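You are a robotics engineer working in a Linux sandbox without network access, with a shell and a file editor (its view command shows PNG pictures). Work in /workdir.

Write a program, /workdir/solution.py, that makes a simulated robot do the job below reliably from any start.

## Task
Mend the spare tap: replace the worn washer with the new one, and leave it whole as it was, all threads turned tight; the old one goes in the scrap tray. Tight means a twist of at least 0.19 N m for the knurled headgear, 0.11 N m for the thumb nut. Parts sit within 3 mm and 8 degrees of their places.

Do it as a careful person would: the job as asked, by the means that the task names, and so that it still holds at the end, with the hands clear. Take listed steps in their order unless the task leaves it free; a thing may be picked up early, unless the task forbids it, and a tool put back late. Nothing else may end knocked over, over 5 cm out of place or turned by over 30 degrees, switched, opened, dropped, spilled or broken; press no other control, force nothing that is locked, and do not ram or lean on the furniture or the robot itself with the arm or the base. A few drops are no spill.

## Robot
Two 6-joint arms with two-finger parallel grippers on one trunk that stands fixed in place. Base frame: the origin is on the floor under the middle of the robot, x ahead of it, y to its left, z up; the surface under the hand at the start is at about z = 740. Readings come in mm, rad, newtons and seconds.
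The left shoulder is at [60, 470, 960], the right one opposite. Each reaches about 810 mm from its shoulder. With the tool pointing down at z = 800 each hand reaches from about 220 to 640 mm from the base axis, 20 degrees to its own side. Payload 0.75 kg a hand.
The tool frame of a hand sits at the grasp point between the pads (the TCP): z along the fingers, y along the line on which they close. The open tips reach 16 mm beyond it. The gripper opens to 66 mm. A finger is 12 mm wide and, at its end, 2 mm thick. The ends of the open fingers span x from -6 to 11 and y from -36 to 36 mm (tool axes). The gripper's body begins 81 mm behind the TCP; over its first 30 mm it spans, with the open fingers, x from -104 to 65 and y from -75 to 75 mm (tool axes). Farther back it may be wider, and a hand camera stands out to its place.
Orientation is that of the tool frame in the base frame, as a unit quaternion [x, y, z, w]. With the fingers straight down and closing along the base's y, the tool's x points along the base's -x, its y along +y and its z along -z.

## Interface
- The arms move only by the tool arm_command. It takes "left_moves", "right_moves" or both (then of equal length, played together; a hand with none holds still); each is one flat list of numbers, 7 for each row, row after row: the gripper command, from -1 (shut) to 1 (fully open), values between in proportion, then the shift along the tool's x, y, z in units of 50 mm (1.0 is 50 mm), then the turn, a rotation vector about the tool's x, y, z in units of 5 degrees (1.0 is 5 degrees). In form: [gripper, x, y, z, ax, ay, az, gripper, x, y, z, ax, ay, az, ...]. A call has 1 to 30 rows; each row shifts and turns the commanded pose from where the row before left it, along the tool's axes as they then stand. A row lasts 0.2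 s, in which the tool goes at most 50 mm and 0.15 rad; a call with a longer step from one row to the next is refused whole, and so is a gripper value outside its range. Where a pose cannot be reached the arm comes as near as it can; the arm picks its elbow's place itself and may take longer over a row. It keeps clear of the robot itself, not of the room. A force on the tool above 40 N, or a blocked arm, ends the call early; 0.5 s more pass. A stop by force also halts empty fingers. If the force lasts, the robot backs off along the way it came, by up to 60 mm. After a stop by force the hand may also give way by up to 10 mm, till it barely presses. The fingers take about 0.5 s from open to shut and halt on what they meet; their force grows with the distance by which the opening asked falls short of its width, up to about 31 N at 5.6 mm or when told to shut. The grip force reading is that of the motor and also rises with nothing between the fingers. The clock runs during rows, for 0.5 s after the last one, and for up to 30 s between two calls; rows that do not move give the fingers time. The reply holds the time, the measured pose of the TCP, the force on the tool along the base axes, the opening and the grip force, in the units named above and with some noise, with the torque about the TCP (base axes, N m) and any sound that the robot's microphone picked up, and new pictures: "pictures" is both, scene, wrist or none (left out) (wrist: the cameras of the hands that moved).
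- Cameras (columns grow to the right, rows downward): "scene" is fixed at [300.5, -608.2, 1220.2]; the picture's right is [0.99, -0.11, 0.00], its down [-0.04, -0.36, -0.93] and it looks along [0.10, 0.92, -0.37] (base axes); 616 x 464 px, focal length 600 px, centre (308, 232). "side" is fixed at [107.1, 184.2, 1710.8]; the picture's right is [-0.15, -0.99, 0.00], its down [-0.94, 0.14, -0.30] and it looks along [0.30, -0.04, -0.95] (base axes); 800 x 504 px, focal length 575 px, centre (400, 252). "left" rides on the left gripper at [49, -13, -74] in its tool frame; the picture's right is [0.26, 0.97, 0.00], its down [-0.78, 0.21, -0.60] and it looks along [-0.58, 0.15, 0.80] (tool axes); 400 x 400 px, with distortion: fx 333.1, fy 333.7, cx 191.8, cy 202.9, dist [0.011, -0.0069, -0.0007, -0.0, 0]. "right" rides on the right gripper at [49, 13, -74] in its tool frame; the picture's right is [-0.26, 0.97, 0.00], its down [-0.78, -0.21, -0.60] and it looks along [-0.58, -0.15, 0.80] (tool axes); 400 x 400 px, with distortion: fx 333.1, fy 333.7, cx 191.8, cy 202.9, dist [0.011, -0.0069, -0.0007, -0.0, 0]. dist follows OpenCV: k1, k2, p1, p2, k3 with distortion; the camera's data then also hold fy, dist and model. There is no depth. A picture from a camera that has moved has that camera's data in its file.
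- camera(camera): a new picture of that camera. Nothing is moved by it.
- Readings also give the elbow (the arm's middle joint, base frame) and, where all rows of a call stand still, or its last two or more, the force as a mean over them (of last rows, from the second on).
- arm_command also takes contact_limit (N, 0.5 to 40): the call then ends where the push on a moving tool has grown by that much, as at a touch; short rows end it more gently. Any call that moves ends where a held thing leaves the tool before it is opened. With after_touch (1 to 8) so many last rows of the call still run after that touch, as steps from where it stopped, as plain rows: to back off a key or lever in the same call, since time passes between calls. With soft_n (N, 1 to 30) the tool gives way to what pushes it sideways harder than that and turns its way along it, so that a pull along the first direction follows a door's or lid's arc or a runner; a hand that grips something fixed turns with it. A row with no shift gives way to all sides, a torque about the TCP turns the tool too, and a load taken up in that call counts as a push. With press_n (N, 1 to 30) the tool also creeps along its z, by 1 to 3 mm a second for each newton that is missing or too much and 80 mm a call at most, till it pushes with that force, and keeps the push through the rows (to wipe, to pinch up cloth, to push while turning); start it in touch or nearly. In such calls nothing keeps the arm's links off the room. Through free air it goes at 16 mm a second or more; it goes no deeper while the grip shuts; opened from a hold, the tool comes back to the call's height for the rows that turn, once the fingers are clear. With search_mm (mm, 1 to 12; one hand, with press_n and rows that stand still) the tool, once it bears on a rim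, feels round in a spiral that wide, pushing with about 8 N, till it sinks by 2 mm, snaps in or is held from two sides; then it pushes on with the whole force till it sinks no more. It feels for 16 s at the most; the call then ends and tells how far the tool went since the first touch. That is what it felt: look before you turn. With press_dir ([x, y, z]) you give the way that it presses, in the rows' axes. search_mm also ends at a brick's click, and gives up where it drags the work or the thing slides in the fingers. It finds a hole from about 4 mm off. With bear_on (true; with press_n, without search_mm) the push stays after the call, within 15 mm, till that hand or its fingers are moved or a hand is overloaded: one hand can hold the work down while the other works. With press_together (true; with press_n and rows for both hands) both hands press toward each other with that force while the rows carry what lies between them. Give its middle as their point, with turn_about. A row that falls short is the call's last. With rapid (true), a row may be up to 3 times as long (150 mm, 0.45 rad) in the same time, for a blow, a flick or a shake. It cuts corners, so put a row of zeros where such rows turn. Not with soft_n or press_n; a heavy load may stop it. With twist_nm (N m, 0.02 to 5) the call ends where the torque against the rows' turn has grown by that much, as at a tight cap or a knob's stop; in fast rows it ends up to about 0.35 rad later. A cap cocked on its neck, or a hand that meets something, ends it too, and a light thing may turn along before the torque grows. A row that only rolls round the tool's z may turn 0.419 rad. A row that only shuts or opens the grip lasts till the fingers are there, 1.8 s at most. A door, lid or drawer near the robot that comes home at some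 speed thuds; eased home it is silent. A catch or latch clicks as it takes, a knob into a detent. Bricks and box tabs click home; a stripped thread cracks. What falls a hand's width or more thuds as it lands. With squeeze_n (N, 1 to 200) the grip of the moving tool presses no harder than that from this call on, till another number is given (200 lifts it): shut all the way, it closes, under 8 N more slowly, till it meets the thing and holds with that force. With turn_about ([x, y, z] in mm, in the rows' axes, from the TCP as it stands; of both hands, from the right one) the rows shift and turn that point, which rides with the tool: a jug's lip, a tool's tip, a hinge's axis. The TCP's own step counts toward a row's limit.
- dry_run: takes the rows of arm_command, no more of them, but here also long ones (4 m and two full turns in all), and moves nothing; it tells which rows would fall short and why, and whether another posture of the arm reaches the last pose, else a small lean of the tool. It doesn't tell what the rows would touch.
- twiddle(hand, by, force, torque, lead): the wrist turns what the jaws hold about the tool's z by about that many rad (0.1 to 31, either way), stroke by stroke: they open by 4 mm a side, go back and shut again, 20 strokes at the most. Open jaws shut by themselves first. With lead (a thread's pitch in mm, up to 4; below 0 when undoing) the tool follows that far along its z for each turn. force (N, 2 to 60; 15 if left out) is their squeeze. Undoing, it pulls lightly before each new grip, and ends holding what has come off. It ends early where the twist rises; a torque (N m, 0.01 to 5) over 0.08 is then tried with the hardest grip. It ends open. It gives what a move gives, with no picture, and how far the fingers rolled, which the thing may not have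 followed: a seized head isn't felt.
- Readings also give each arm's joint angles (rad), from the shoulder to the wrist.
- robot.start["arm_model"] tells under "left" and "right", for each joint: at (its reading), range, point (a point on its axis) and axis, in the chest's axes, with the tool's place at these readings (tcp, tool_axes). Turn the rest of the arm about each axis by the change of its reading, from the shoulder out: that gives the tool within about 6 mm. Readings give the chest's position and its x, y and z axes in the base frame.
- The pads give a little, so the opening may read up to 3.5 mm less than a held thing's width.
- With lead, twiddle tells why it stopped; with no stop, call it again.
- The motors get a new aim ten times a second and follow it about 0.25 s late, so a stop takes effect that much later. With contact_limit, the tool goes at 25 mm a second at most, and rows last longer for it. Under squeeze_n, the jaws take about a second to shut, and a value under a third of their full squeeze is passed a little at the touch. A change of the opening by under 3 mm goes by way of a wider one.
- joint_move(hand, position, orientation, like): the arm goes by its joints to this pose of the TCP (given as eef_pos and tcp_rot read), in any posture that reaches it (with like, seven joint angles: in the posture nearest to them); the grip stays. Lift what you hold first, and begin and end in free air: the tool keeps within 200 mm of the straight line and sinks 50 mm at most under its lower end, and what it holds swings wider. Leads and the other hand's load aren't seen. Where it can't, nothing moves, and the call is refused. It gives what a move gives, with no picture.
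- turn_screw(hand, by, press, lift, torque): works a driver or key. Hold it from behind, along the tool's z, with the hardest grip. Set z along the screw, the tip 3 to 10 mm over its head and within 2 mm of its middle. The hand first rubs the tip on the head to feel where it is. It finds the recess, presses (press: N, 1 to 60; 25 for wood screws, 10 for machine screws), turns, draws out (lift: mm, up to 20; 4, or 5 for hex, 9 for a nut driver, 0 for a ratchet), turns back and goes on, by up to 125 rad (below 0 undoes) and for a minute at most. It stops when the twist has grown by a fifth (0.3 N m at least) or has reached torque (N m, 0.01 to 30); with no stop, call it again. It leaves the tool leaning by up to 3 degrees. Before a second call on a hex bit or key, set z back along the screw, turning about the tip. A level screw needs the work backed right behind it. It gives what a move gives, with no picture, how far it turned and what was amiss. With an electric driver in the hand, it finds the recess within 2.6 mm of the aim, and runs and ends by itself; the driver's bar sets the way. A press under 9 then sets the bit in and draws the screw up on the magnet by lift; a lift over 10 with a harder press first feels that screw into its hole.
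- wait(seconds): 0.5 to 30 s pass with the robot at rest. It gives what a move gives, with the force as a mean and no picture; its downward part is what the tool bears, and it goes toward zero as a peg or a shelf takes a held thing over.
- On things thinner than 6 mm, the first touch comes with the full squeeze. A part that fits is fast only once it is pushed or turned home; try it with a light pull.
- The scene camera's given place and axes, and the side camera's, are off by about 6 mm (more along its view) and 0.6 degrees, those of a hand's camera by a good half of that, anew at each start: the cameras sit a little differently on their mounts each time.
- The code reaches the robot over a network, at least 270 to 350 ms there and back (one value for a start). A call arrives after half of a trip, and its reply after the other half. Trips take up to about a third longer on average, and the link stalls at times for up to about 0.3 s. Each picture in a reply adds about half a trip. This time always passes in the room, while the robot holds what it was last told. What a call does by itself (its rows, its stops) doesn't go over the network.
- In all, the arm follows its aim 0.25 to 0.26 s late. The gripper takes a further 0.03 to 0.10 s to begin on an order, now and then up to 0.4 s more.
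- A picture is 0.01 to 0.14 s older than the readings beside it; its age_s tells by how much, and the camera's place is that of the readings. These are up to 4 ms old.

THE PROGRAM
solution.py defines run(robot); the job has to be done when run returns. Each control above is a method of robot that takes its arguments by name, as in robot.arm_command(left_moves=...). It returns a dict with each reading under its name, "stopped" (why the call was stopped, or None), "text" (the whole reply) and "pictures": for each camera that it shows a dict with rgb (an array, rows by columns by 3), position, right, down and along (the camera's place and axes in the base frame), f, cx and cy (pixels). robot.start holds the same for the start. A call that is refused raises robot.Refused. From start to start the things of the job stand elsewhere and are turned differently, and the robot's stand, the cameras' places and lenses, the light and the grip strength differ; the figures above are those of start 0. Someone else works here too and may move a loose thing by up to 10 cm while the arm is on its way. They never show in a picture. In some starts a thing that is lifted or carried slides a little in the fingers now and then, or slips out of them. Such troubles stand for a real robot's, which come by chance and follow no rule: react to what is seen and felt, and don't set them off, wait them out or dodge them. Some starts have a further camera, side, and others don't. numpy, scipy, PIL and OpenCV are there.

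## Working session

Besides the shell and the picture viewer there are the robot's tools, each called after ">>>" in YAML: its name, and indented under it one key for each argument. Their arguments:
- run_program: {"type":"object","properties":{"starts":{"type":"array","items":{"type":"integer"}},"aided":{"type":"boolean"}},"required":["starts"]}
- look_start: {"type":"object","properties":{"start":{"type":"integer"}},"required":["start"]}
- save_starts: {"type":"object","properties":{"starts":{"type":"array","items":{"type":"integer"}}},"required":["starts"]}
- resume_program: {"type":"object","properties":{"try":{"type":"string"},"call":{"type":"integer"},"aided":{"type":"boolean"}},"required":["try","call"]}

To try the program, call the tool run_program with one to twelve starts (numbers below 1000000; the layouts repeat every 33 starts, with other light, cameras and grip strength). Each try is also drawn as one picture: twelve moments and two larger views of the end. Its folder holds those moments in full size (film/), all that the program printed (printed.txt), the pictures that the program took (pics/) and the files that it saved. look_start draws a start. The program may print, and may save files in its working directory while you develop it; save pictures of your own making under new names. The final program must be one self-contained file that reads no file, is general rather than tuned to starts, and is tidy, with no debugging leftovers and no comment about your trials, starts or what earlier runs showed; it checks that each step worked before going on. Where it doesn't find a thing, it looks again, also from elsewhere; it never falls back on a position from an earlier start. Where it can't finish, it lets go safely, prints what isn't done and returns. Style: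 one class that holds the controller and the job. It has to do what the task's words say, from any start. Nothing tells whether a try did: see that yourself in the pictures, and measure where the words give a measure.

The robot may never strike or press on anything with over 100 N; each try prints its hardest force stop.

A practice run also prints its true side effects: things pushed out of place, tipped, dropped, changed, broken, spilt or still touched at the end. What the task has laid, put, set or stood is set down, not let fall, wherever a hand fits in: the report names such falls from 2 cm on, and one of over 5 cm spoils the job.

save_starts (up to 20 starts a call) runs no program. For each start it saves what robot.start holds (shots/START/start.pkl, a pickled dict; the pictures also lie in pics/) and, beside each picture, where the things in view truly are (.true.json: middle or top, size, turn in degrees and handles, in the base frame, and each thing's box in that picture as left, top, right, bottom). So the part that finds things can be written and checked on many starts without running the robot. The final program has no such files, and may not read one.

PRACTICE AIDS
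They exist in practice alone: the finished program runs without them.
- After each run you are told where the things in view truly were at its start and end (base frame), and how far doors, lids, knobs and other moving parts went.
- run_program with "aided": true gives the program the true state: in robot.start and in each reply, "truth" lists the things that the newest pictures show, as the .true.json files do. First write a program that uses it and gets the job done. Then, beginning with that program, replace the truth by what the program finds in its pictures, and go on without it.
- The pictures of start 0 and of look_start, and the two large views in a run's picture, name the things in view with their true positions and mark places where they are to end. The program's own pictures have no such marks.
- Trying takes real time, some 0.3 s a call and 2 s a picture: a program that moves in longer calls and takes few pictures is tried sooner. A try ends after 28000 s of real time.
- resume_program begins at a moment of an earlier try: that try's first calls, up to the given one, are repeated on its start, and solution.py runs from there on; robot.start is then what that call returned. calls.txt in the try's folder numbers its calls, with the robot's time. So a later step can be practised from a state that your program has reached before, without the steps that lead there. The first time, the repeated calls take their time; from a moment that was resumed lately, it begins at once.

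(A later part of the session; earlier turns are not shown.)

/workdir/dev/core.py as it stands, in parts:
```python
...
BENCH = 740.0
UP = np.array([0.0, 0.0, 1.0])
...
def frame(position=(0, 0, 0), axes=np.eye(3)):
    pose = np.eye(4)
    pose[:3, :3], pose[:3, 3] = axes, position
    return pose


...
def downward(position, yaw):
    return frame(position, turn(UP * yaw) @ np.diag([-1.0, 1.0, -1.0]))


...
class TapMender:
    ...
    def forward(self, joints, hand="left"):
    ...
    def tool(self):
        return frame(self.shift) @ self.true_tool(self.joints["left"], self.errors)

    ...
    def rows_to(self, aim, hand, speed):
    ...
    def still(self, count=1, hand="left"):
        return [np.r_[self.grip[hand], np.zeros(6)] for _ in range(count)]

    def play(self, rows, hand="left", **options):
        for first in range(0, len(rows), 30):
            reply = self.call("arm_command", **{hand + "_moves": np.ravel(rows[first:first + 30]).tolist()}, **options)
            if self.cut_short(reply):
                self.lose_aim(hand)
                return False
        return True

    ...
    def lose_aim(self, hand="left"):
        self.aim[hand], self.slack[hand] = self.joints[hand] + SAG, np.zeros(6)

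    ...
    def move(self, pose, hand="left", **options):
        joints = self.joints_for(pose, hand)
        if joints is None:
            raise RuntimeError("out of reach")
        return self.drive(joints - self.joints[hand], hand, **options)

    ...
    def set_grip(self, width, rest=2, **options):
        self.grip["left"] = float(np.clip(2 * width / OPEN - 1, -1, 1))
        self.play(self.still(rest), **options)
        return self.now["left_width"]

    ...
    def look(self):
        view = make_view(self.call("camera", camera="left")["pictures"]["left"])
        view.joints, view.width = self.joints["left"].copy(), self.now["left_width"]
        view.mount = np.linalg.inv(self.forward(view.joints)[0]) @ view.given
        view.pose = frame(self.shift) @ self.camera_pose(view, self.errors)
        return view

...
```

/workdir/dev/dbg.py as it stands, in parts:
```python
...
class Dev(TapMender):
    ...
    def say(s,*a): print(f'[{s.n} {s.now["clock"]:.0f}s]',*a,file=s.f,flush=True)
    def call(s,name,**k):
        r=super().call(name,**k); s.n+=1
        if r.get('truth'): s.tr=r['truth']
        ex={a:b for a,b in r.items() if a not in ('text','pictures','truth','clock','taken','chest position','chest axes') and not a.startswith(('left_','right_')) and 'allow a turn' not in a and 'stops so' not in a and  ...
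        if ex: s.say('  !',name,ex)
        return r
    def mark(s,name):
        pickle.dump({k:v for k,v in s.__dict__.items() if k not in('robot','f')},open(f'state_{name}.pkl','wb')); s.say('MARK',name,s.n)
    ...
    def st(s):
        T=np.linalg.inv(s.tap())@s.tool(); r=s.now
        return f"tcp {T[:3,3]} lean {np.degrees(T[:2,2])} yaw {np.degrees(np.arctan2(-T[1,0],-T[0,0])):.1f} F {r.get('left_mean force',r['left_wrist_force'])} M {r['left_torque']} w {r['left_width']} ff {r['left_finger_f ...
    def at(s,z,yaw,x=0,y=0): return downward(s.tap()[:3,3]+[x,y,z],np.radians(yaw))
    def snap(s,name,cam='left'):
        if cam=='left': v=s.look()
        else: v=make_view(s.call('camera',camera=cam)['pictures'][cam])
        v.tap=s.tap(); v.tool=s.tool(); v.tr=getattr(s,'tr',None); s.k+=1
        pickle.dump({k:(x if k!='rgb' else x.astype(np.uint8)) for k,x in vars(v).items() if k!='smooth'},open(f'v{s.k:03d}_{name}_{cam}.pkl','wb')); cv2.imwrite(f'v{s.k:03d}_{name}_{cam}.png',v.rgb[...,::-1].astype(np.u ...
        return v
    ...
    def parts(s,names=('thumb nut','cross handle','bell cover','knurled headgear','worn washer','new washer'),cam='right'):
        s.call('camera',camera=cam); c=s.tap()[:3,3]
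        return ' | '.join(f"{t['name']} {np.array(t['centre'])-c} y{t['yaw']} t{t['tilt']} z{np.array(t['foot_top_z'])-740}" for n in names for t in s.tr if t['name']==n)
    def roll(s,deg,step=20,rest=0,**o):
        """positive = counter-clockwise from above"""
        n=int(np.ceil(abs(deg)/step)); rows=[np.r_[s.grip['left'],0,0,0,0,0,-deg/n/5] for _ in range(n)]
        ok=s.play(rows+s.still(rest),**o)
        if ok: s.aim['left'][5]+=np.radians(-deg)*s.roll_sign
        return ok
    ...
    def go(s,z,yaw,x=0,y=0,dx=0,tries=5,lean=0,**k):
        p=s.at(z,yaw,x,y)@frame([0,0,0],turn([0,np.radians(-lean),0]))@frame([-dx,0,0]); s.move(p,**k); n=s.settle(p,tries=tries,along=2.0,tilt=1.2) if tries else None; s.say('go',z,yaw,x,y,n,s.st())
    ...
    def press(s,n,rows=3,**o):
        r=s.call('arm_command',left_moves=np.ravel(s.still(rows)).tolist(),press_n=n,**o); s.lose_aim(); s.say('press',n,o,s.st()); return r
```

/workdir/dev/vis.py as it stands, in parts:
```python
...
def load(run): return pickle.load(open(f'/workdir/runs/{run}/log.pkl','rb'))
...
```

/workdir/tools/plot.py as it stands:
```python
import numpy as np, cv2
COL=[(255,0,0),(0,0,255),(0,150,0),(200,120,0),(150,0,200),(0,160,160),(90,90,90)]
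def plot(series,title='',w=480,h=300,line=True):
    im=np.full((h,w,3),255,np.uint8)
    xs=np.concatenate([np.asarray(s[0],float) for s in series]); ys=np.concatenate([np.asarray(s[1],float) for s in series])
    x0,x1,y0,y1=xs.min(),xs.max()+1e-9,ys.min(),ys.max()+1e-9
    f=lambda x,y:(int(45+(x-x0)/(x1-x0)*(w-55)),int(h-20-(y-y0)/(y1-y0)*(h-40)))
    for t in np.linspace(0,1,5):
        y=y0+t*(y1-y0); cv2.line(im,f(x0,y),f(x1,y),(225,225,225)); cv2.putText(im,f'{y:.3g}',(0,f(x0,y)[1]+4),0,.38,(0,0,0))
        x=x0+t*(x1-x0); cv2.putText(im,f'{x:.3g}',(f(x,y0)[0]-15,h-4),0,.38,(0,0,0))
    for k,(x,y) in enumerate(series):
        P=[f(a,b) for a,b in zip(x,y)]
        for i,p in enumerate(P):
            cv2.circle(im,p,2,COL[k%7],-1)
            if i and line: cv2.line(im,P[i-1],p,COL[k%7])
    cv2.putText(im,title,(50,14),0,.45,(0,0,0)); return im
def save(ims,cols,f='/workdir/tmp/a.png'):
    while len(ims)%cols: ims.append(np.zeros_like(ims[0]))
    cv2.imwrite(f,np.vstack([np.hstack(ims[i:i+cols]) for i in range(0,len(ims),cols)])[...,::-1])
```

>>> resume_program:
  try: "022_start1"
  call: 540
  aided: true

```text
start 1: the program ran to its end; ended at 928 s after 59 calls; force stops 0; side effects: tp handle is still touched; picture: runs/023_start1/film.png
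truly, at the start (base frame, mm): new washer middle [454.0, 12.0, 759.0], turned 89.0 degrees; bell cover middle [336.0, 100.0, 838.0], turned -90.0 degrees; cross handle middle [336.0, 100.0, 870.0], turned -90.0 degrees; thumb nut middle [336.0, 100.0, 885.0], turned -90.0 degrees; scrap top [391.0, 265.0, 744.0], turned -88.0 degrees; scrap tray middle [391.0, 265.0, 753.0], turned -88.0 degrees; red tin middle [291.0, -235.0, 763.0], turned 0.0 degrees; yellow tin middle [471.0, -235.0, 763.0], turned 0.0 degrees; tap leaflet middle [633.0, 81.0, 873.0], turned -101.0 degrees
truly, at the end (base frame, mm): bell cover middle [336.0, 100.0, 838.0], turned -91.0 degrees; cross handle middle [334.0, 101.0, 899.0], turned -73.0 degrees; knurled headgear middle [336.0, 100.0, 848.0], turned 18.0 degrees; thumb nut middle [268.0, 302.0, 748.0], turned -45.0 degrees; worn washer middle [387.0, 266.0, 763.0], turned -91.0 degrees; scrap top [391.0, 265.0, 744.0], turned -88.0 degrees; scrap tray middle [391.0, 265.0, 753.0], turned -88.0 degrees; red tin middle [291.0, -235.0, 763.0], turned 0.0 degrees; tap leaflet middle [633.0, 81.0, 873.0], turned -101.0 degrees; yellow tin middle [471.0, -235.0, 763.0], turned 0.0 degrees; rice rack middle [331.0, -375.0, 755.0], turned -90.0 degrees
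```

```bash
cd /workdir && d=$(ls -d runs/* | tail -1); echo $d; cut -c1-330 $d/log.txt | sed 's/knurled headgear.*y\([-0-9]\)/gear y\1/; s/cross handle//; s/lean [^y]*//; s/ M \[.*//' | grep -v "go 17[02] \|go 155 "
```

```text
runs/023_start1
[545 828s] go 166 -27 0 0 -1 tcp [  2.11  -0.97 163.4 ] yaw -27.9 F [3.0, -3.5, -0.2]
[546 828s]       [ -0.55  -2.86 152.  ] y-73.0 t2 z[144. 160.] | gear y18.0 t0 z[ 70. 146.]
[547 832s] press 8 {} tcp [  2.96  -1.72 141.79] yaw -27.9 F [0.5, -0.85, 5.34]
[548 832s]       [ -0.55  -2.86 130.  ] y-73.0 t2 z[123. 138.] | gear y18.0 t0 z[ 70. 146.]
[555 842s] go 166 -27 2.5 0 -1 tcp [  5.88  -1.39 165.38] yaw -27.2 F [3.1, -3.0, 2.4]
[556 842s]       [  2.45  -2.86 154.  ] y-73.0 t2 z[146. 162.] | gear y18.0 t0 z[ 70. 146.]
[557 847s] press 8 {} tcp [  7.04  -2.51 163.07] yaw -27.3 F [0.93, -0.47, 9.35]
[558 847s]       [  3.45  -3.86 152.  ] y-73.0 t2 z[144. 159.] | gear y18.0 t0 z[ 70. 146.]
[564 855s] go 166 -27 2.5 0 1 tcp [  5.28  -1.69 166.77] yaw -27.7 F [-0.9, -1.8, 1.0]
[565 855s]       [  1.45  -2.86 155.  ] y-73.0 t3 z[147. 163.] | gear y18.0 t0 z[ 70. 146.]
[566 860s]   ! arm_command {'stopped': 'stopped in row 3 (left hand): it sank and bears again, or is held from two sides; the commanded pose is now the measured one', 'the left tool went since the first touch': [-1.1, 0.6, -9.9], 'stopped in row 3 (left hand)': 'it sank and bears again, or is held from two sides; the commanded p
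[566 860s] press 8 {'search_mm': 4} tcp [  4.48  -1.91 151.76] yaw -27.9 F [-0.42, -0.89, 7.07]
[567 860s]       [  1.45  -3.86 140.  ] y-73.0 t3 z[132. 149.] | gear y18.0 t0 z[ 70. 146.]
[574 869s] go 166 -27 0 -2.5 -1 tcp [  3.17  -3.98 165.06] yaw -27.4 F [0.8, -0.5, -0.4]
[575 869s]       [ -0.55  -5.86 153.  ] y-73.0 t3 z[145. 162.] | gear y18.0 t0 z[ 70. 146.]
[576 879s]   ! arm_command {'stopped': 'stopped in row 3 (left hand): it sank and bears again, or is held from two sides; the commanded pose is now the measured one', 'the left tool went since the first touch': [-2.0, 4.8, -21.1], 'stopped in row 3 (left hand)': 'it sank and bears again, or is held from two sides; the commanded 
[576 879s] press 8 {'search_mm': 4} tcp [  2.49  -0.86 142.34] yaw -27.7 F [2.11, -1.69, 8.18]
[577 879s]       [ -0.55  -2.86 131.  ] y-73.0 t2 z[123. 138.] | gear y18.0 t0 z[ 70. 146.]
[584 889s] go 166 -27 -1.5 1.5 -1 tcp [  0.29   1.14 165.56] yaw -27.4 F [-2.9, 3.6, 0.7]
[585 889s]       [ -2.55  -0.86 154.  ] y-73.0 t3 z[145. 162.] | gear y18.0 t0 z[ 70. 146.]
[586 908s]   ! arm_command {'the left tool went since the first touch': [-0.4, 0.1, -0.2]}
[586 908s] press 8 {'search_mm': 4} tcp [  2.42  -1.16 142.16] yaw -26.9 F [0.88, 0.23, 9.42]
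[587 908s]       [ -0.55  -2.86 130.  ] y-72.0 t1 z[123. 138.] | gear y18.0 t0 z[ 70. 146.]
[594 918s] go 166 -27 0 0 -1 tcp [  2.01  -0.28 164.5 ] yaw -27.1 F [1.2, -2.5, -0.7]
[595 918s]       [ -1.55  -1.86 153.  ] y-73.0 t3 z[145. 161.] | gear y18.0 t0 z[ 70. 146.]
[596 924s]   ! arm_command {'stopped': 'stopped in row 3 (left hand): it sank and bears again, or is held from two sides; the commanded pose is now the measured one', 'the left tool went since the first touch': [-0.5, 0.3, -9.2], 'stopped in row 3 (left hand)': 'it sank and bears again, or is held from two sides; the commanded p
[596 924s] press 8 {'search_mm': 4} tcp [  3.26  -1.44 142.1 ] yaw -27.4 F [0.06, 0.01, 5.76]
[597 924s]       [ -0.55  -2.86 131.  ] y-73.0 t2 z[123. 138.] | gear y18.0 t0 z[ 70. 146.]
[599 928s] MARK hend 599
```

```bash
cd /workdir && cat > solution.py <<'E'
import sys; sys.path.insert(0,'/workdir/dev')
from dbg import *
def run(robot):
    e=Dev(robot,'/workdir/runs/023_start1/state_hend.pkl'); Y=-27; P=lambda:e.say('    ',e.parts(['thumb nut','knurled headgear']))
    e.go(166,Y,dx=3,tries=2); e.press(8,rows=15)
    if e.tool()[2,3]>740+145: e.press(8,search_mm=4)
    if e.tool()[2,3]>740+145: e.press(8,search_mm=4)
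    e.set_grip(50); e.go(200,Y,tries=0); e.snap('hon'); e.go(200,0,-68,202,tries=0); e.go(60,0,-68,202,tries=2); e.go(20.5,0,-68,202,tries=3); e.set_grip(0,3); e.say(e.st()); e.snap('ngrip')
    e.go(80,0,-68,202,tries=0); e.go(200,0,-68,202,tries=0); e.go(200,100,tries=0); e.go(180,100,tries=1); e.mark('nover')
    for ox,oy,o in ((3,0,dict(rows=15)),(0,2,dict(rows=15)),(0,-3,dict(search_mm=4)),(0,0,dict(rows=15))):
        e.go(178,100,ox,oy,tries=0); e.go(170,100,ox,oy,tries=3); P()
        e.press(6,**o); P()
    e.mark('non')
    e.roll(-300,twist_nm=0.1,press_n=4); e.lose_aim(); e.say(e.st()); P()
    for k in range(8):
        e.set_grip(34); e.roll(300,23); e.go(162-0.83*k,100,tries=1); e.set_grip(0,3); e.mark(f'n{k}')
        ok=e.roll(-300,twist_nm=0.1); e.say(ok,e.st()); P()
        if not ok: break
    e.mark('nsnug')
    for k in range(10):
        e.roll(-3,rest=2); e.say(e.st()); P()
    e.mark('over')
E
```

```text
(no output)
```

>>> resume_program:
  try: "023_start1"
  call: 599
  aided: true

```text
start 1: the program ran to its end; ended at 1163 s after 129 calls; force stops 0; side effects: tp nut is still touched; picture: runs/024_start1/film.png
truly, at the start (base frame, mm): new washer middle [454.0, 12.0, 759.0], turned 89.0 degrees; bell cover middle [336.0, 100.0, 838.0], turned -90.0 degrees; cross handle middle [336.0, 100.0, 870.0], turned -90.0 degrees; thumb nut middle [336.0, 100.0, 885.0], turned -90.0 degrees; scrap top [391.0, 265.0, 744.0], turned -88.0 degrees; scrap tray middle [391.0, 265.0, 753.0], turned -88.0 degrees; red tin middle [291.0, -235.0, 763.0], turned 0.0 degrees; yellow tin middle [471.0, -235.0, 763.0], turned 0.0 degrees; tap leaflet middle [633.0, 81.0, 873.0], turned -101.0 degrees
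truly, at the end (base frame, mm): bell cover middle [336.0, 100.0, 838.0], turned -91.0 degrees; cross handle middle [336.0, 100.0, 870.0], turned -73.0 degrees; knurled headgear middle [336.0, 100.0, 848.0], turned 18.0 degrees; thumb nut middle [336.0, 100.0, 885.0], turned -147.0 degrees; worn washer middle [387.0, 266.0, 763.0], turned -91.0 degrees; scrap top [391.0, 265.0, 744.0], turned -88.0 degrees; scrap tray middle [391.0, 265.0, 753.0], turned -88.0 degrees; red tin middle [291.0, -235.0, 763.0], turned 0.0 degrees; tap leaflet middle [633.0, 81.0, 873.0], turned -101.0 degrees; yellow tin middle [471.0, -235.0, 763.0], turned 0.0 degrees; rice rack middle [331.0, -375.0, 755.0], turned -90.0 degrees
```

```bash
cd /workdir && d=$(ls -d runs/* | tail -1); echo $d; cut -c1-250 $d/log.txt | sed 's/knurled headgear.*y\([-0-9.]*\) .*/gear y\1/; s/thumb nut//; s/lean [^y]*//; s/; the commanded.*//' | grep -v "go 178 \|go 200 " | tail -n +7
```

```text
runs/024_start1
[613 957s] tcp [-66.42 203.12  19.27] yaw -0.4 F [0.98, 0.29, 4.14] M [-0.12, -0.07, 0.05] w 21.8 ff 33.1
[615 959s] go 80 0 -68 202 None tcp [-67.83 202.72  77.17] yaw -1.0 F [-1.7, 0.6, -4.7] M [0.03, -0.09, 0.02] w 21.8 ff 32.6
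[619 971s] go 180 100 0 0 -1 tcp [ -0.13   0.37 178.47] yaw 100.0 F [1.8, -1.0, 1.7] M [0.13, 0.01, 0.05] w 21.8 ff 33.0
[619 971s] MARK nover 619
[623 975s] go 170 100 3 0 2 tcp [  3.17  -0.45 169.84] yaw 99.9 F [-2.2, 3.4, 1.1] M [-0.09, 0.0, 0.08] w 21.8 ff 32.9
[624 975s]       [  2.45  -4.86 158.  ] y55.0 t0 z[150. 166.] | gear y18.0
[625 980s] press 6 {} tcp [  5.21  -3.09 164.61] yaw 99.8 F [0.84, -1.32, 7.12] M [0.09, 0.12, 0.06] w 21.8 ff 32.7
[626 980s]       [  4.45  -7.86 153.  ] y55.0 t4 z[144. 162.] | gear y18.0
[631 986s] go 170 100 0 2 -1 tcp [  0.09   1.84 168.55] yaw 99.7 F [5.0, -7.0, -1.5] M [0.02, 0.09, 0.11] w 21.8 ff 32.8
[632 986s]       [ -0.55  -2.86 157.  ] y54.0 t4 z[148. 166.] | gear y18.0
[633 990s] press 6 {} tcp [  1.4  -0.9 163.8] yaw 99.3 F [1.34, -2.22, 5.64] M [0.19, 0.12, 0.03] w 21.8 ff 33.0
[634 990s]       [  1.45  -4.86 153.  ] y54.0 t6 z[143. 162.] | gear y18.0
[639 997s] go 170 100 0 -3 -1 tcp [  0.14  -3.06 170.69] yaw 99.8 F [0.4, -1.4, -3.8] M [-0.06, 0.01, 0.1] w 21.8 ff 33.0
[640 997s]       [ -0.55  -5.86 159.  ] y55.0 t1 z[151. 168.] | gear y18.0
[641 1014s]   ! arm_command {'stopped': 'stopped in row 3 (left hand): it sank and bears again, or is held from two sides
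[641 1014s] press 6 {'search_mm': 4} tcp [  3.29  -9.03 159.32] yaw 99.0 F [0.19, -2.8, 7.47] M [0.11, 0.05, -0.05] w 21.8 ff 32.8
[642 1014s]       [  2.45  -9.86 150.  ] y51.0 t35 z[135. 166.] | gear y18.0
[647 1021s] go 170 100 0 0 -1 tcp [  0.21   0.46 170.45] yaw 99.8 F [0.0, -0.5, 0.4] M [-0.12, 0.01, 0.09] w 21.8 ff 32.4
[648 1021s]       [ -1.55   0.14 162.  ] y50.0 t37 z[146. 178.] | gear y18.0
[649 1025s] press 6 {} tcp [  3.28  -4.11 162.89] yaw 99.7 F [0.65, -1.74, 5.77] M [0.1, 0.01, 0.02] w 21.8 ff 32.6
[650 1025s]       [  2.45  -5.86 154.  ] y51.0 t35 z[138. 170.] | gear y18.0
[650 1025s] MARK non 650
[651 1030s] tcp [  2.12  -0.19 161.34] yaw 160.1 F [-0.1, 0.0, 3.6] M [0.03, 0.02, 0.1] w 21.4 ff 31.3
[652 1030s]       [  1.45  -3.86 153.  ] y116.0 t22 z[140. 167.] | gear y18.0
[656 1038s] go 162.0 100 0 0 -1 tcp [  0.58   0.43 161.49] yaw 100.8 F [-0.4, 0.3, -4.0] M [-0.1, 0.01, 0.09] w 34.3 ff 0.1
[657 1040s] MARK n0 657
[658 1044s] True tcp [  0.68  -1.68 164.47] yaw 160.7 F [2.1, -3.0, -0.6] M [0.11, 0.16, 0.08] w 21.8 ff 33.4
[659 1044s]       [  0.45  -4.86 153.  ] y176.0 t1 z[145. 161.] | gear y18.0
[663 1052s] go 161.17 100 0 0 -1 tcp [  0.67   0.74 160.58] yaw 100.6 F [2.2, -2.6, 2.5] M [0.04, 0.09, 0.06] w 33.7 ff 0.0
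[664 1054s] MARK n1 664
[665 1058s] True tcp [ -0.43   0.24 159.88] yaw 160.8 F [-0.7, 0.7, -0.1] M [-0.17, -0.02, 0.11] w 21.8 ff 33.1
[666 1058s]       [ -0.55  -2.86 150.  ] y-124.0 t0 z[142. 158.] | gear y18.0
[670 1066s] go 160.34 100 0 0 -1 tcp [  0.36  -0.17 159.18] yaw 100.6 F [-0.2, 0.0, -0.4] M [-0.04, 0.01, 0.11] w 33.7 ff 0.1
[671 1067s] MARK n2 671
[672 1071s] True tcp [  0.46  -0.07 158.69] yaw 161.0 F [0.3, -2.3, -0.7] M [0.03, -0.07, 0.05] w 21.8 ff 32.8
[673 1071s]       [ -0.55  -2.86 149.  ] y-63.0 t0 z[141. 157.] | gear y18.0
[677 1079s] go 159.51 100 0 0 -1 tcp [  1.06  -0.78 159.28] yaw 100.8 F [0.1, -1.2, 0.5] M [0.08, 0.08, 0.1] w 33.7 ff 0.0
[678 1080s] MARK n3 678
[679 1084s] True tcp [  0.95  -0.28 158.68] yaw 160.9 F [-1.1, 1.4, 0.9] M [-0.05, 0.04, 0.1] w 21.8 ff 32.5
[680 1084s]       [ -0.55  -2.86 148.  ] y-3.0 t0 z[140. 156.] | gear y18.0
[684 1092s] go 158.68 100 0 0 -1 tcp [  0.86  -0.17 158.88] yaw 100.3 F [1.2, -1.7, 1.0] M [0.07, 0.07, 0.08] w 33.7 ff 0.0
[685 1094s] MARK n4 685
[686 1100s] True tcp [  0.45   0.03 158.18] yaw 160.3 F [-0.3, 0.8, -0.3] M [0.17, 0.04, 0.12] w 21.8 ff 32.9
[687 1100s]       [ -0.55  -2.86 147.  ] y58.0 t0 z[139. 155.] | gear y18.0
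[691 1108s] go 157.85 100 0 0 -1 tcp [  0.06   0.24 157.78] yaw 100.3 F [-0.7, -0.5, -0.5] M [-0.03, -0.1, 0.01] w 33.7 ff 0.0
[692 1109s] MARK n5 692
[693 1114s] True tcp [ -0.24   0.04 156.89] yaw 161.2 F [1.5, -1.8, 0.5] M [0.08, 0.08, 0.08] w 21.8 ff 33.5
[694 1114s]       [ -0.55  -2.86 146.  ] y118.0 t0 z[138. 154.] | gear y18.0
[698 1122s] go 157.02 100 0 0 -1 tcp [ -0.15   0.13 155.79] yaw 99.9 F [1.8, -2.7, -0.6] M [-0.06, -0.06, 0.08] w 33.7 ff 0.1
[699 1124s] MARK n6 699
[700 1128s] True tcp [ -0.66   0.03 155.18] yaw 159.9 F [0.2, -1.7, 0.3] M [-0.18, 0.03, 0.1] w 21.8 ff 32.7
[701 1128s]       [ -0.55  -2.86 146.  ] y178.0 t0 z[138. 154.] | gear y18.0
[705 1136s] go 156.19 100 0 0 -1 tcp [  0.63  -0.58 155.87] yaw 101.1 F [-0.7, 1.4, -1.1] M [0.07, -0.02, 0.04] w 33.7 ff 0.1
[706 1137s] MARK n7 706
[707 1143s] True tcp [  0.63  -0.08 155.37] yaw 161.5 F [-3.0, 3.0, -0.2] M [0.18, 0.02, 0.1] w 21.8 ff 33.1
[708 1143s]       [ -0.55  -2.86 145.  ] y-121.0 t0 z[137. 153.] | gear y18.0
[708 1143s] MARK nsnug 708
[709 1145s] tcp [  0.72  -0.28 155.26] yaw 157.9 F [1.91, -1.97, 0.01] M [0.23, 0.04, 0.06] w 21.8 ff 33.0
[710 1145s]       [ -0.55  -2.86 145.  ] y-124.0 t0 z[137. 153.] | gear y18.0
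[711 1147s] tcp [  0.72  -0.27 155.36] yaw 154.9 F [-2.3, 3.05, 0.45] M [-0.13, -0.14, 0.13] w 21.8 ff 32.9
[712 1147s]       [ -0.55  -2.86 145.  ] y-127.0 t0 z[137. 153.] | gear y18.0
[713 1149s] tcp [  0.73  -0.28 155.27] yaw 151.9 F [1.87, -2.4, -0.26] M [0.27, -0.05, 0.09] w 21.8 ff 33.2
[714 1149s]       [ -0.55  -2.86 145.  ] y-130.0 t0 z[137. 153.] | gear y18.0
[715 1151s] tcp [  0.73  -0.38 155.27] yaw 149.1 F [1.05, -1.47, -0.22] M [0.25, -0.04, 0.1] w 21.8 ff 32.8
[716 1151s]       [ -0.55  -2.86 145.  ] y-133.0 t0 z[137. 153.] | gear y18.0
[717 1153s] tcp [  0.63  -0.38 155.27] yaw 146.2 F [-3.21, 3.39, -0.34] M [-0.12, -0.18, 0.13] w 21.8 ff 32.7
[718 1153s]       [ -0.55  -2.86 145.  ] y-136.0 t0 z[137. 153.] | gear y18.0
[719 1155s] tcp [  0.72  -0.38 155.26] yaw 143.1 F [1.02, -2.33, -0.26] M [0.25, -0.08, 0.13] w 21.8 ff 32.6
[720 1155s]       [ -0.55  -2.86 145.  ] y-139.0 t0 z[137. 153.] | gear y18.0
[721 1157s] tcp [  0.52  -0.37 155.26] yaw 140.2 F [-2.82, 3.12, 0.2] M [-0.15, -0.11, 0.09] w 21.8 ff 32.8
[722 1157s]       [ -0.55  -2.86 145.  ] y-142.0 t0 z[137. 153.] | gear y18.0
[723 1159s] tcp [  0.63  -0.48 155.27] yaw 137.1 F [-0.73, 0.99, -0.34] M [-0.06, -0.16, 0.09] w 21.8 ff 33.0
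[724 1159s]       [ -0.55  -2.86 145.  ] y-145.0 t0 z[137. 153.] | gear y18.0
[725 1161s] tcp [  0.54  -0.58 155.28] yaw 135.5 F [-1.28, 1.45, 0.34] M [-0.23, 0.09, 0.14] w 21.8 ff 33.2
[726 1161s]       [ -0.55  -2.86 145.  ] y-147.0 t0 z[137. 153.] | gear y18.0
[727 1163s] tcp [  0.45  -0.59 155.3 ] yaw 135.1 F [-2.4, 3.67, -0.07] M [-0.23, 0.18, 0.13] w 21.8 ff 33.2
[728 1163s]       [ -0.55  -2.86 145.  ] y-147.0 t0 z[137. 153.] | gear y18.0
[728 1163s] MARK over 728
```

```bash
cd /workdir && cat > solution.py <<'E'
import sys; sys.path.insert(0,'/workdir/dev')
from dbg import *
def run(robot):
    e=Dev(robot,'/workdir/runs/024_start1/state_over.pkl'); P=lambda:e.parts(['thumb nut','knurled headgear'])
    e.lose_aim(); e.set_grip(34); e.roll(200,23); e.go(156,-25,tries=2); e.set_grip(0,3); e.mark('pre')
    for k in range(24):
        e.roll(-3,rest=2); m=[e.now['left_torque'][2]]+[e.call('arm_command',left_moves=np.ravel(e.still(1)).tolist())['left_torque'][2] for _ in range(1)]
        e.say(e.st().split('F')[0],m,e.now['left_width'],P())
E
```

```text
(no output)
```

>>> resume_program:
  try: "024_start1"
  call: 728
  aided: true

```text
start 1: the program ran to its end; ended at 1246 s after 78 calls; force stops 0; side effects: tp nut is still touched; picture: runs/025_start1/film.png
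truly, at the start (base frame, mm): new washer middle [454.0, 12.0, 759.0], turned 89.0 degrees; bell cover middle [336.0, 100.0, 838.0], turned -90.0 degrees; cross handle middle [336.0, 100.0, 870.0], turned -90.0 degrees; thumb nut middle [336.0, 100.0, 885.0], turned -90.0 degrees; scrap top [391.0, 265.0, 744.0], turned -88.0 degrees; scrap tray middle [391.0, 265.0, 753.0], turned -88.0 degrees; red tin middle [291.0, -235.0, 763.0], turned 0.0 degrees; yellow tin middle [471.0, -235.0, 763.0], turned 0.0 degrees; tap leaflet middle [633.0, 81.0, 873.0], turned -101.0 degrees
truly, at the end (base frame, mm): bell cover middle [336.0, 100.0, 838.0], turned -91.0 degrees; cross handle middle [336.0, 100.0, 870.0], turned -74.0 degrees; knurled headgear middle [336.0, 100.0, 848.0], turned 18.0 degrees; thumb nut middle [336.0, 100.0, 885.0], turned 157.0 degrees; worn washer middle [387.0, 266.0, 763.0], turned -91.0 degrees; scrap top [391.0, 265.0, 744.0], turned -88.0 degrees; scrap tray middle [391.0, 265.0, 753.0], turned -88.0 degrees; red tin middle [291.0, -235.0, 763.0], turned 0.0 degrees; tap leaflet middle [633.0, 81.0, 873.0], turned -101.0 degrees; yellow tin middle [471.0, -235.0, 763.0], turned 0.0 degrees; rice rack middle [331.0, -375.0, 755.0], turned -90.0 degrees
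```

```bash
cd /workdir && d=$(ls -d runs/* | tail -1); echo $d; cut -c1-290 $d/log.txt | sed 's/knurled headgear.*y\([-0-9.]*\) .*/gear y\1/; s/thumb nut \[[^]]*\]//; s/lean [^y]*//; s/; the commanded.*//; s/t0 z.*|//' 
```

```text
runs/025_start1
[733 1171s] go 156 -25 0 0 -1 tcp [ -0.34  -1.18 156.19] yaw -25.0 F [1.7, -2.4, -1.7] M [-0.02, 0.0, 0.1] w 33.7 ff 0.1
[734 1173s] MARK pre 734
[737 1175s] tcp [  0.47  -0.18 156.2 ] yaw -28.1  [0.12, 0.1] 22.1  y-151.0  gear y18.0
[740 1178s] tcp [  0.46  -0.18 156.19] yaw -31.1  [0.11, 0.06] 22.1  y-154.0  gear y18.0
[743 1181s] tcp [  0.47  -0.18 156.2 ] yaw -33.9  [0.07, 0.07] 22.1  y-157.0  gear y18.0
[746 1184s] tcp [  0.47  -0.28 156.2 ] yaw -36.6  [0.16, 0.15] 22.1  y-160.0  gear y18.0
[749 1187s] tcp [  0.56  -0.28 156.19] yaw -40.1  [0.1, 0.09] 22.1  y-163.0  gear y18.0
[752 1190s] tcp [  0.46  -0.28 156.19] yaw -43.0  [0.11, 0.09] 22.1  y-166.0  gear y18.0
[755 1193s] tcp [  0.46  -0.28 156.19] yaw -46.1  [0.07, 0.05] 22.1  y-170.0  gear y18.0
[758 1196s] tcp [  0.46  -0.28 156.19] yaw -49.0  [0.06, 0.09] 22.1  y-172.0  gear y18.0
[761 1200s] tcp [  0.47  -0.39 156.2 ] yaw -51.6  [0.14, 0.14] 22.1  y-175.0  gear y18.0
[764 1202s] tcp [  0.46  -0.38 156.09] yaw -54.9  [0.07, 0.1] 22.1  y-178.0  gear y18.0
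[767 1206s] tcp [  0.36  -0.38 156.09] yaw -58.0  [0.12, 0.06] 22.1  y178.0  gear y18.0
[770 1209s] tcp [  0.37  -0.39 156.1 ] yaw -60.9  [0.19, 0.14] 22.1  y176.0  gear y18.0
[773 1212s] tcp [  0.37  -0.39 156.1 ] yaw -63.9  [0.13, 0.11] 22.1  y173.0  gear y18.0
[776 1215s] tcp [  0.36  -0.38 156.09] yaw -66.9  [0.14, 0.12] 22.1  y170.0  gear y18.0
[779 1218s] tcp [  0.37  -0.39 156.1 ] yaw -69.5  [0.19, 0.21] 22.1  y167.0  gear y18.0
[782 1221s] tcp [  0.26  -0.38 156.09] yaw -73.1  [0.19, 0.11] 22.1  y164.0  gear y18.0
[785 1224s] tcp [  0.26  -0.39 156.1 ] yaw -75.8  [0.18, 0.13] 22.1  y161.0  gear y18.0
[788 1227s] tcp [  0.26  -0.38 156.09] yaw -78.4  [0.32, 0.21] 22.1  y158.0  gear y18.0
[791 1230s] tcp [  0.27   0.12 156.2 ] yaw -81.9  [0.28, 0.2] 22.1  y158.0  gear y18.0
[794 1233s] tcp [  0.16   0.12 156.2 ] yaw -84.4  [0.31, 0.22] 22.1  y157.0  gear y18.0
[797 1236s] tcp [  0.26  -0.28 156.19] yaw -87.8  [0.27, 0.25] 22.1  y157.0  gear y18.0
[800 1239s] tcp [  0.17   0.22 156.21] yaw -90.8  [0.2, 0.15] 21.8  y157.0  gear y18.0
[803 1242s] tcp [  0.26  -0.28 156.2 ] yaw -93.8  [0.2, 0.17] 21.8  y157.0  gear y18.0
[806 1245s] tcp [  0.16  -0.08 156.19] yaw -96.8  [0.11, 0.08] 21.8  y157.0  gear y18.0
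```

```bash
cd /workdir && cat > solution.py <<'E'
import sys; sys.path.insert(0,'/workdir/dev')
from dbg import *
def run(robot):
    e=Dev(robot,'/workdir/runs/011_start1/state_cal.pkl'); L=[]
    def step(tag,dq,speed=60,rest=0,rows=None):
        a=e.aim['left']+dq; e.play((rows or e.rows_to(a,'left',speed))+e.still(rest)); e.aim['left']=a
        L.append((tag,a.copy(),e.joints['left'].copy(),np.r_[e.now['left_wrist_force'],e.now['left_torque']]))
    e.move(e.at(260,-20)); e.move(e.at(240,-20))
    J=lambda:e.forward(e.aim['left'])[1]
    for k in range(24): step('down2',np.linalg.solve(J(),[0,0,-2,0,0,0]))
    for k in range(16): step('roll',np.r_[0,0,0,0,0,0.05*(-1)**k])
    for k in range(16): step('up3',np.linalg.solve(J(),[0,0,3,0,0,0]))
    for k in range(8): step('down6',np.linalg.solve(J(),[0,0,-6,0,0,0]),speed=15)
    for k in range(6): step('still',np.zeros(6))
    for k in range(10): step('j4',np.r_[0,0,0,0,0.002,0])
    for k in range(6): e.grip['left']=(-1)**k*0.5; step('grip',np.zeros(6))
    for k in range(12): step('j0',np.r_[0.002,0,0,0,0,0])
    pickle.dump(L,open('L.pkl','wb'))
E
cat > tmp/an.py <<'E'
import sys,pickle,glob,numpy as np; sys.path.insert(0,'/workdir/tools')
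from plot import *
np.set_printoptions(precision=1,suppress=True,linewidth=200)
L=pickle.load(open(sorted(glob.glob('/workdir/runs/*/L.pkl'))[-1],'rb'))
A=np.array([l[1] for l in L]);Q=np.array([l[2] for l in L]);n=np.arange(len(L))
ims=[plot([(n,(A-Q)[:,j]*1000),(n,np.r_[0,np.diff(Q[:,j])].clip(-.012,.012)*1000)],f'j{j} lag(red) dq(blue)',w=780,h=260) for j in range(6)]
save(ims,2)
E
```

```text
(no output)
```

>>> resume_program:
  try: "011_start1"
  call: 22
  aided: true

```text
start 1: the program ran to its end; ended at 156 s after 100 calls; force stops 0; side effects: none; picture: runs/026_start1/film.png
truly, at the start (base frame, mm): new washer middle [454.0, 12.0, 759.0], turned 89.0 degrees; bell cover middle [336.0, 100.0, 838.0], turned -90.0 degrees; cross handle middle [336.0, 100.0, 870.0], turned -90.0 degrees; thumb nut middle [336.0, 100.0, 885.0], turned -90.0 degrees; scrap top [391.0, 265.0, 744.0], turned -88.0 degrees; scrap tray middle [391.0, 265.0, 753.0], turned -88.0 degrees; red tin middle [291.0, -235.0, 763.0], turned 0.0 degrees; yellow tin middle [471.0, -235.0, 763.0], turned 0.0 degrees; tap leaflet middle [633.0, 81.0, 873.0], turned -101.0 degrees
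truly, at the end (base frame, mm): new washer middle [454.0, 12.0, 759.0], turned 89.0 degrees; bell cover middle [336.0, 100.0, 838.0], turned -90.0 degrees; cross handle middle [336.0, 100.0, 870.0], turned -90.0 degrees; thumb nut middle [336.0, 100.0, 885.0], turned -90.0 degrees; scrap top [391.0, 265.0, 744.0], turned -88.0 degrees; scrap tray middle [391.0, 265.0, 753.0], turned -88.0 degrees; tap leaflet middle [633.0, 81.0, 873.0], turned -101.0 degrees; red tin middle [291.0, -235.0, 763.0], turned 0.0 degrees; yellow tin middle [471.0, -235.0, 763.0], turned 0.0 degrees; rice rack middle [331.0, -375.0, 755.0], turned -90.0 degrees; spoon rest middle [234.0, -448.0, 748.0], turned -90.0 degrees; long spoon middle [234.0, -451.0, 757.0], turned -90.0 degrees; tiffin frame middle [446.0, -450.0, 820.0], turned -90.0 degrees
```

```bash
cd /workdir && python tmp/an.py
```

```text
(no output)
```

View /workdir/tmp/a.png

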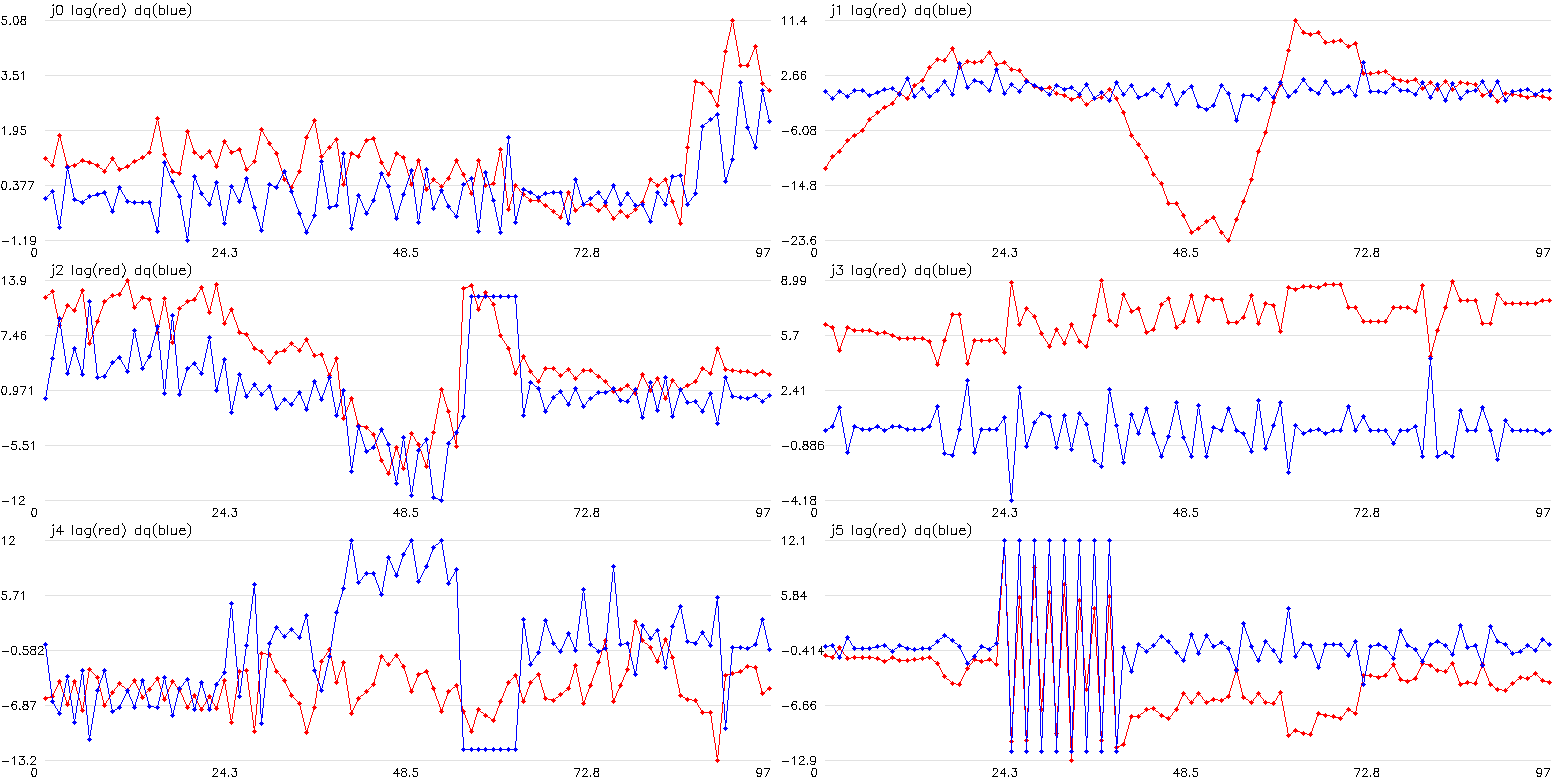

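```bash
cd /workdir && cat > solution.py <<'E'
import sys; sys.path.insert(0,'/workdir/dev')
from dbg import *
def run(robot):
    e=Dev(robot); e.move(downward([250,-400,1100],0),'right',speed=240)
    v=e.look(); mount=v.mount; sh=e.chain['left'].points[1]
    for az in np.radians([-12,-28,-44,-60,-76]):
        s=np.radians(12); out=np.array([np.cos(az),np.sin(az),0]); along=out*np.sin(s)-UP*np.cos(s); right=np.cross(UP,out)
        cam=frame([*(sh[:2]+390*out[:2]),BENCH+400],np.c_[right,np.cross(along,right),along])
        e.move(cam@np.linalg.inv(mount),speed=240,rest=1); e.snap('survey'); e.say(e.joints['left'])
    e.set_grip(0,3); e.say('ff',e.now['left_finger_force'],e.now['left_width'])
E
```

```text
(no output)
```

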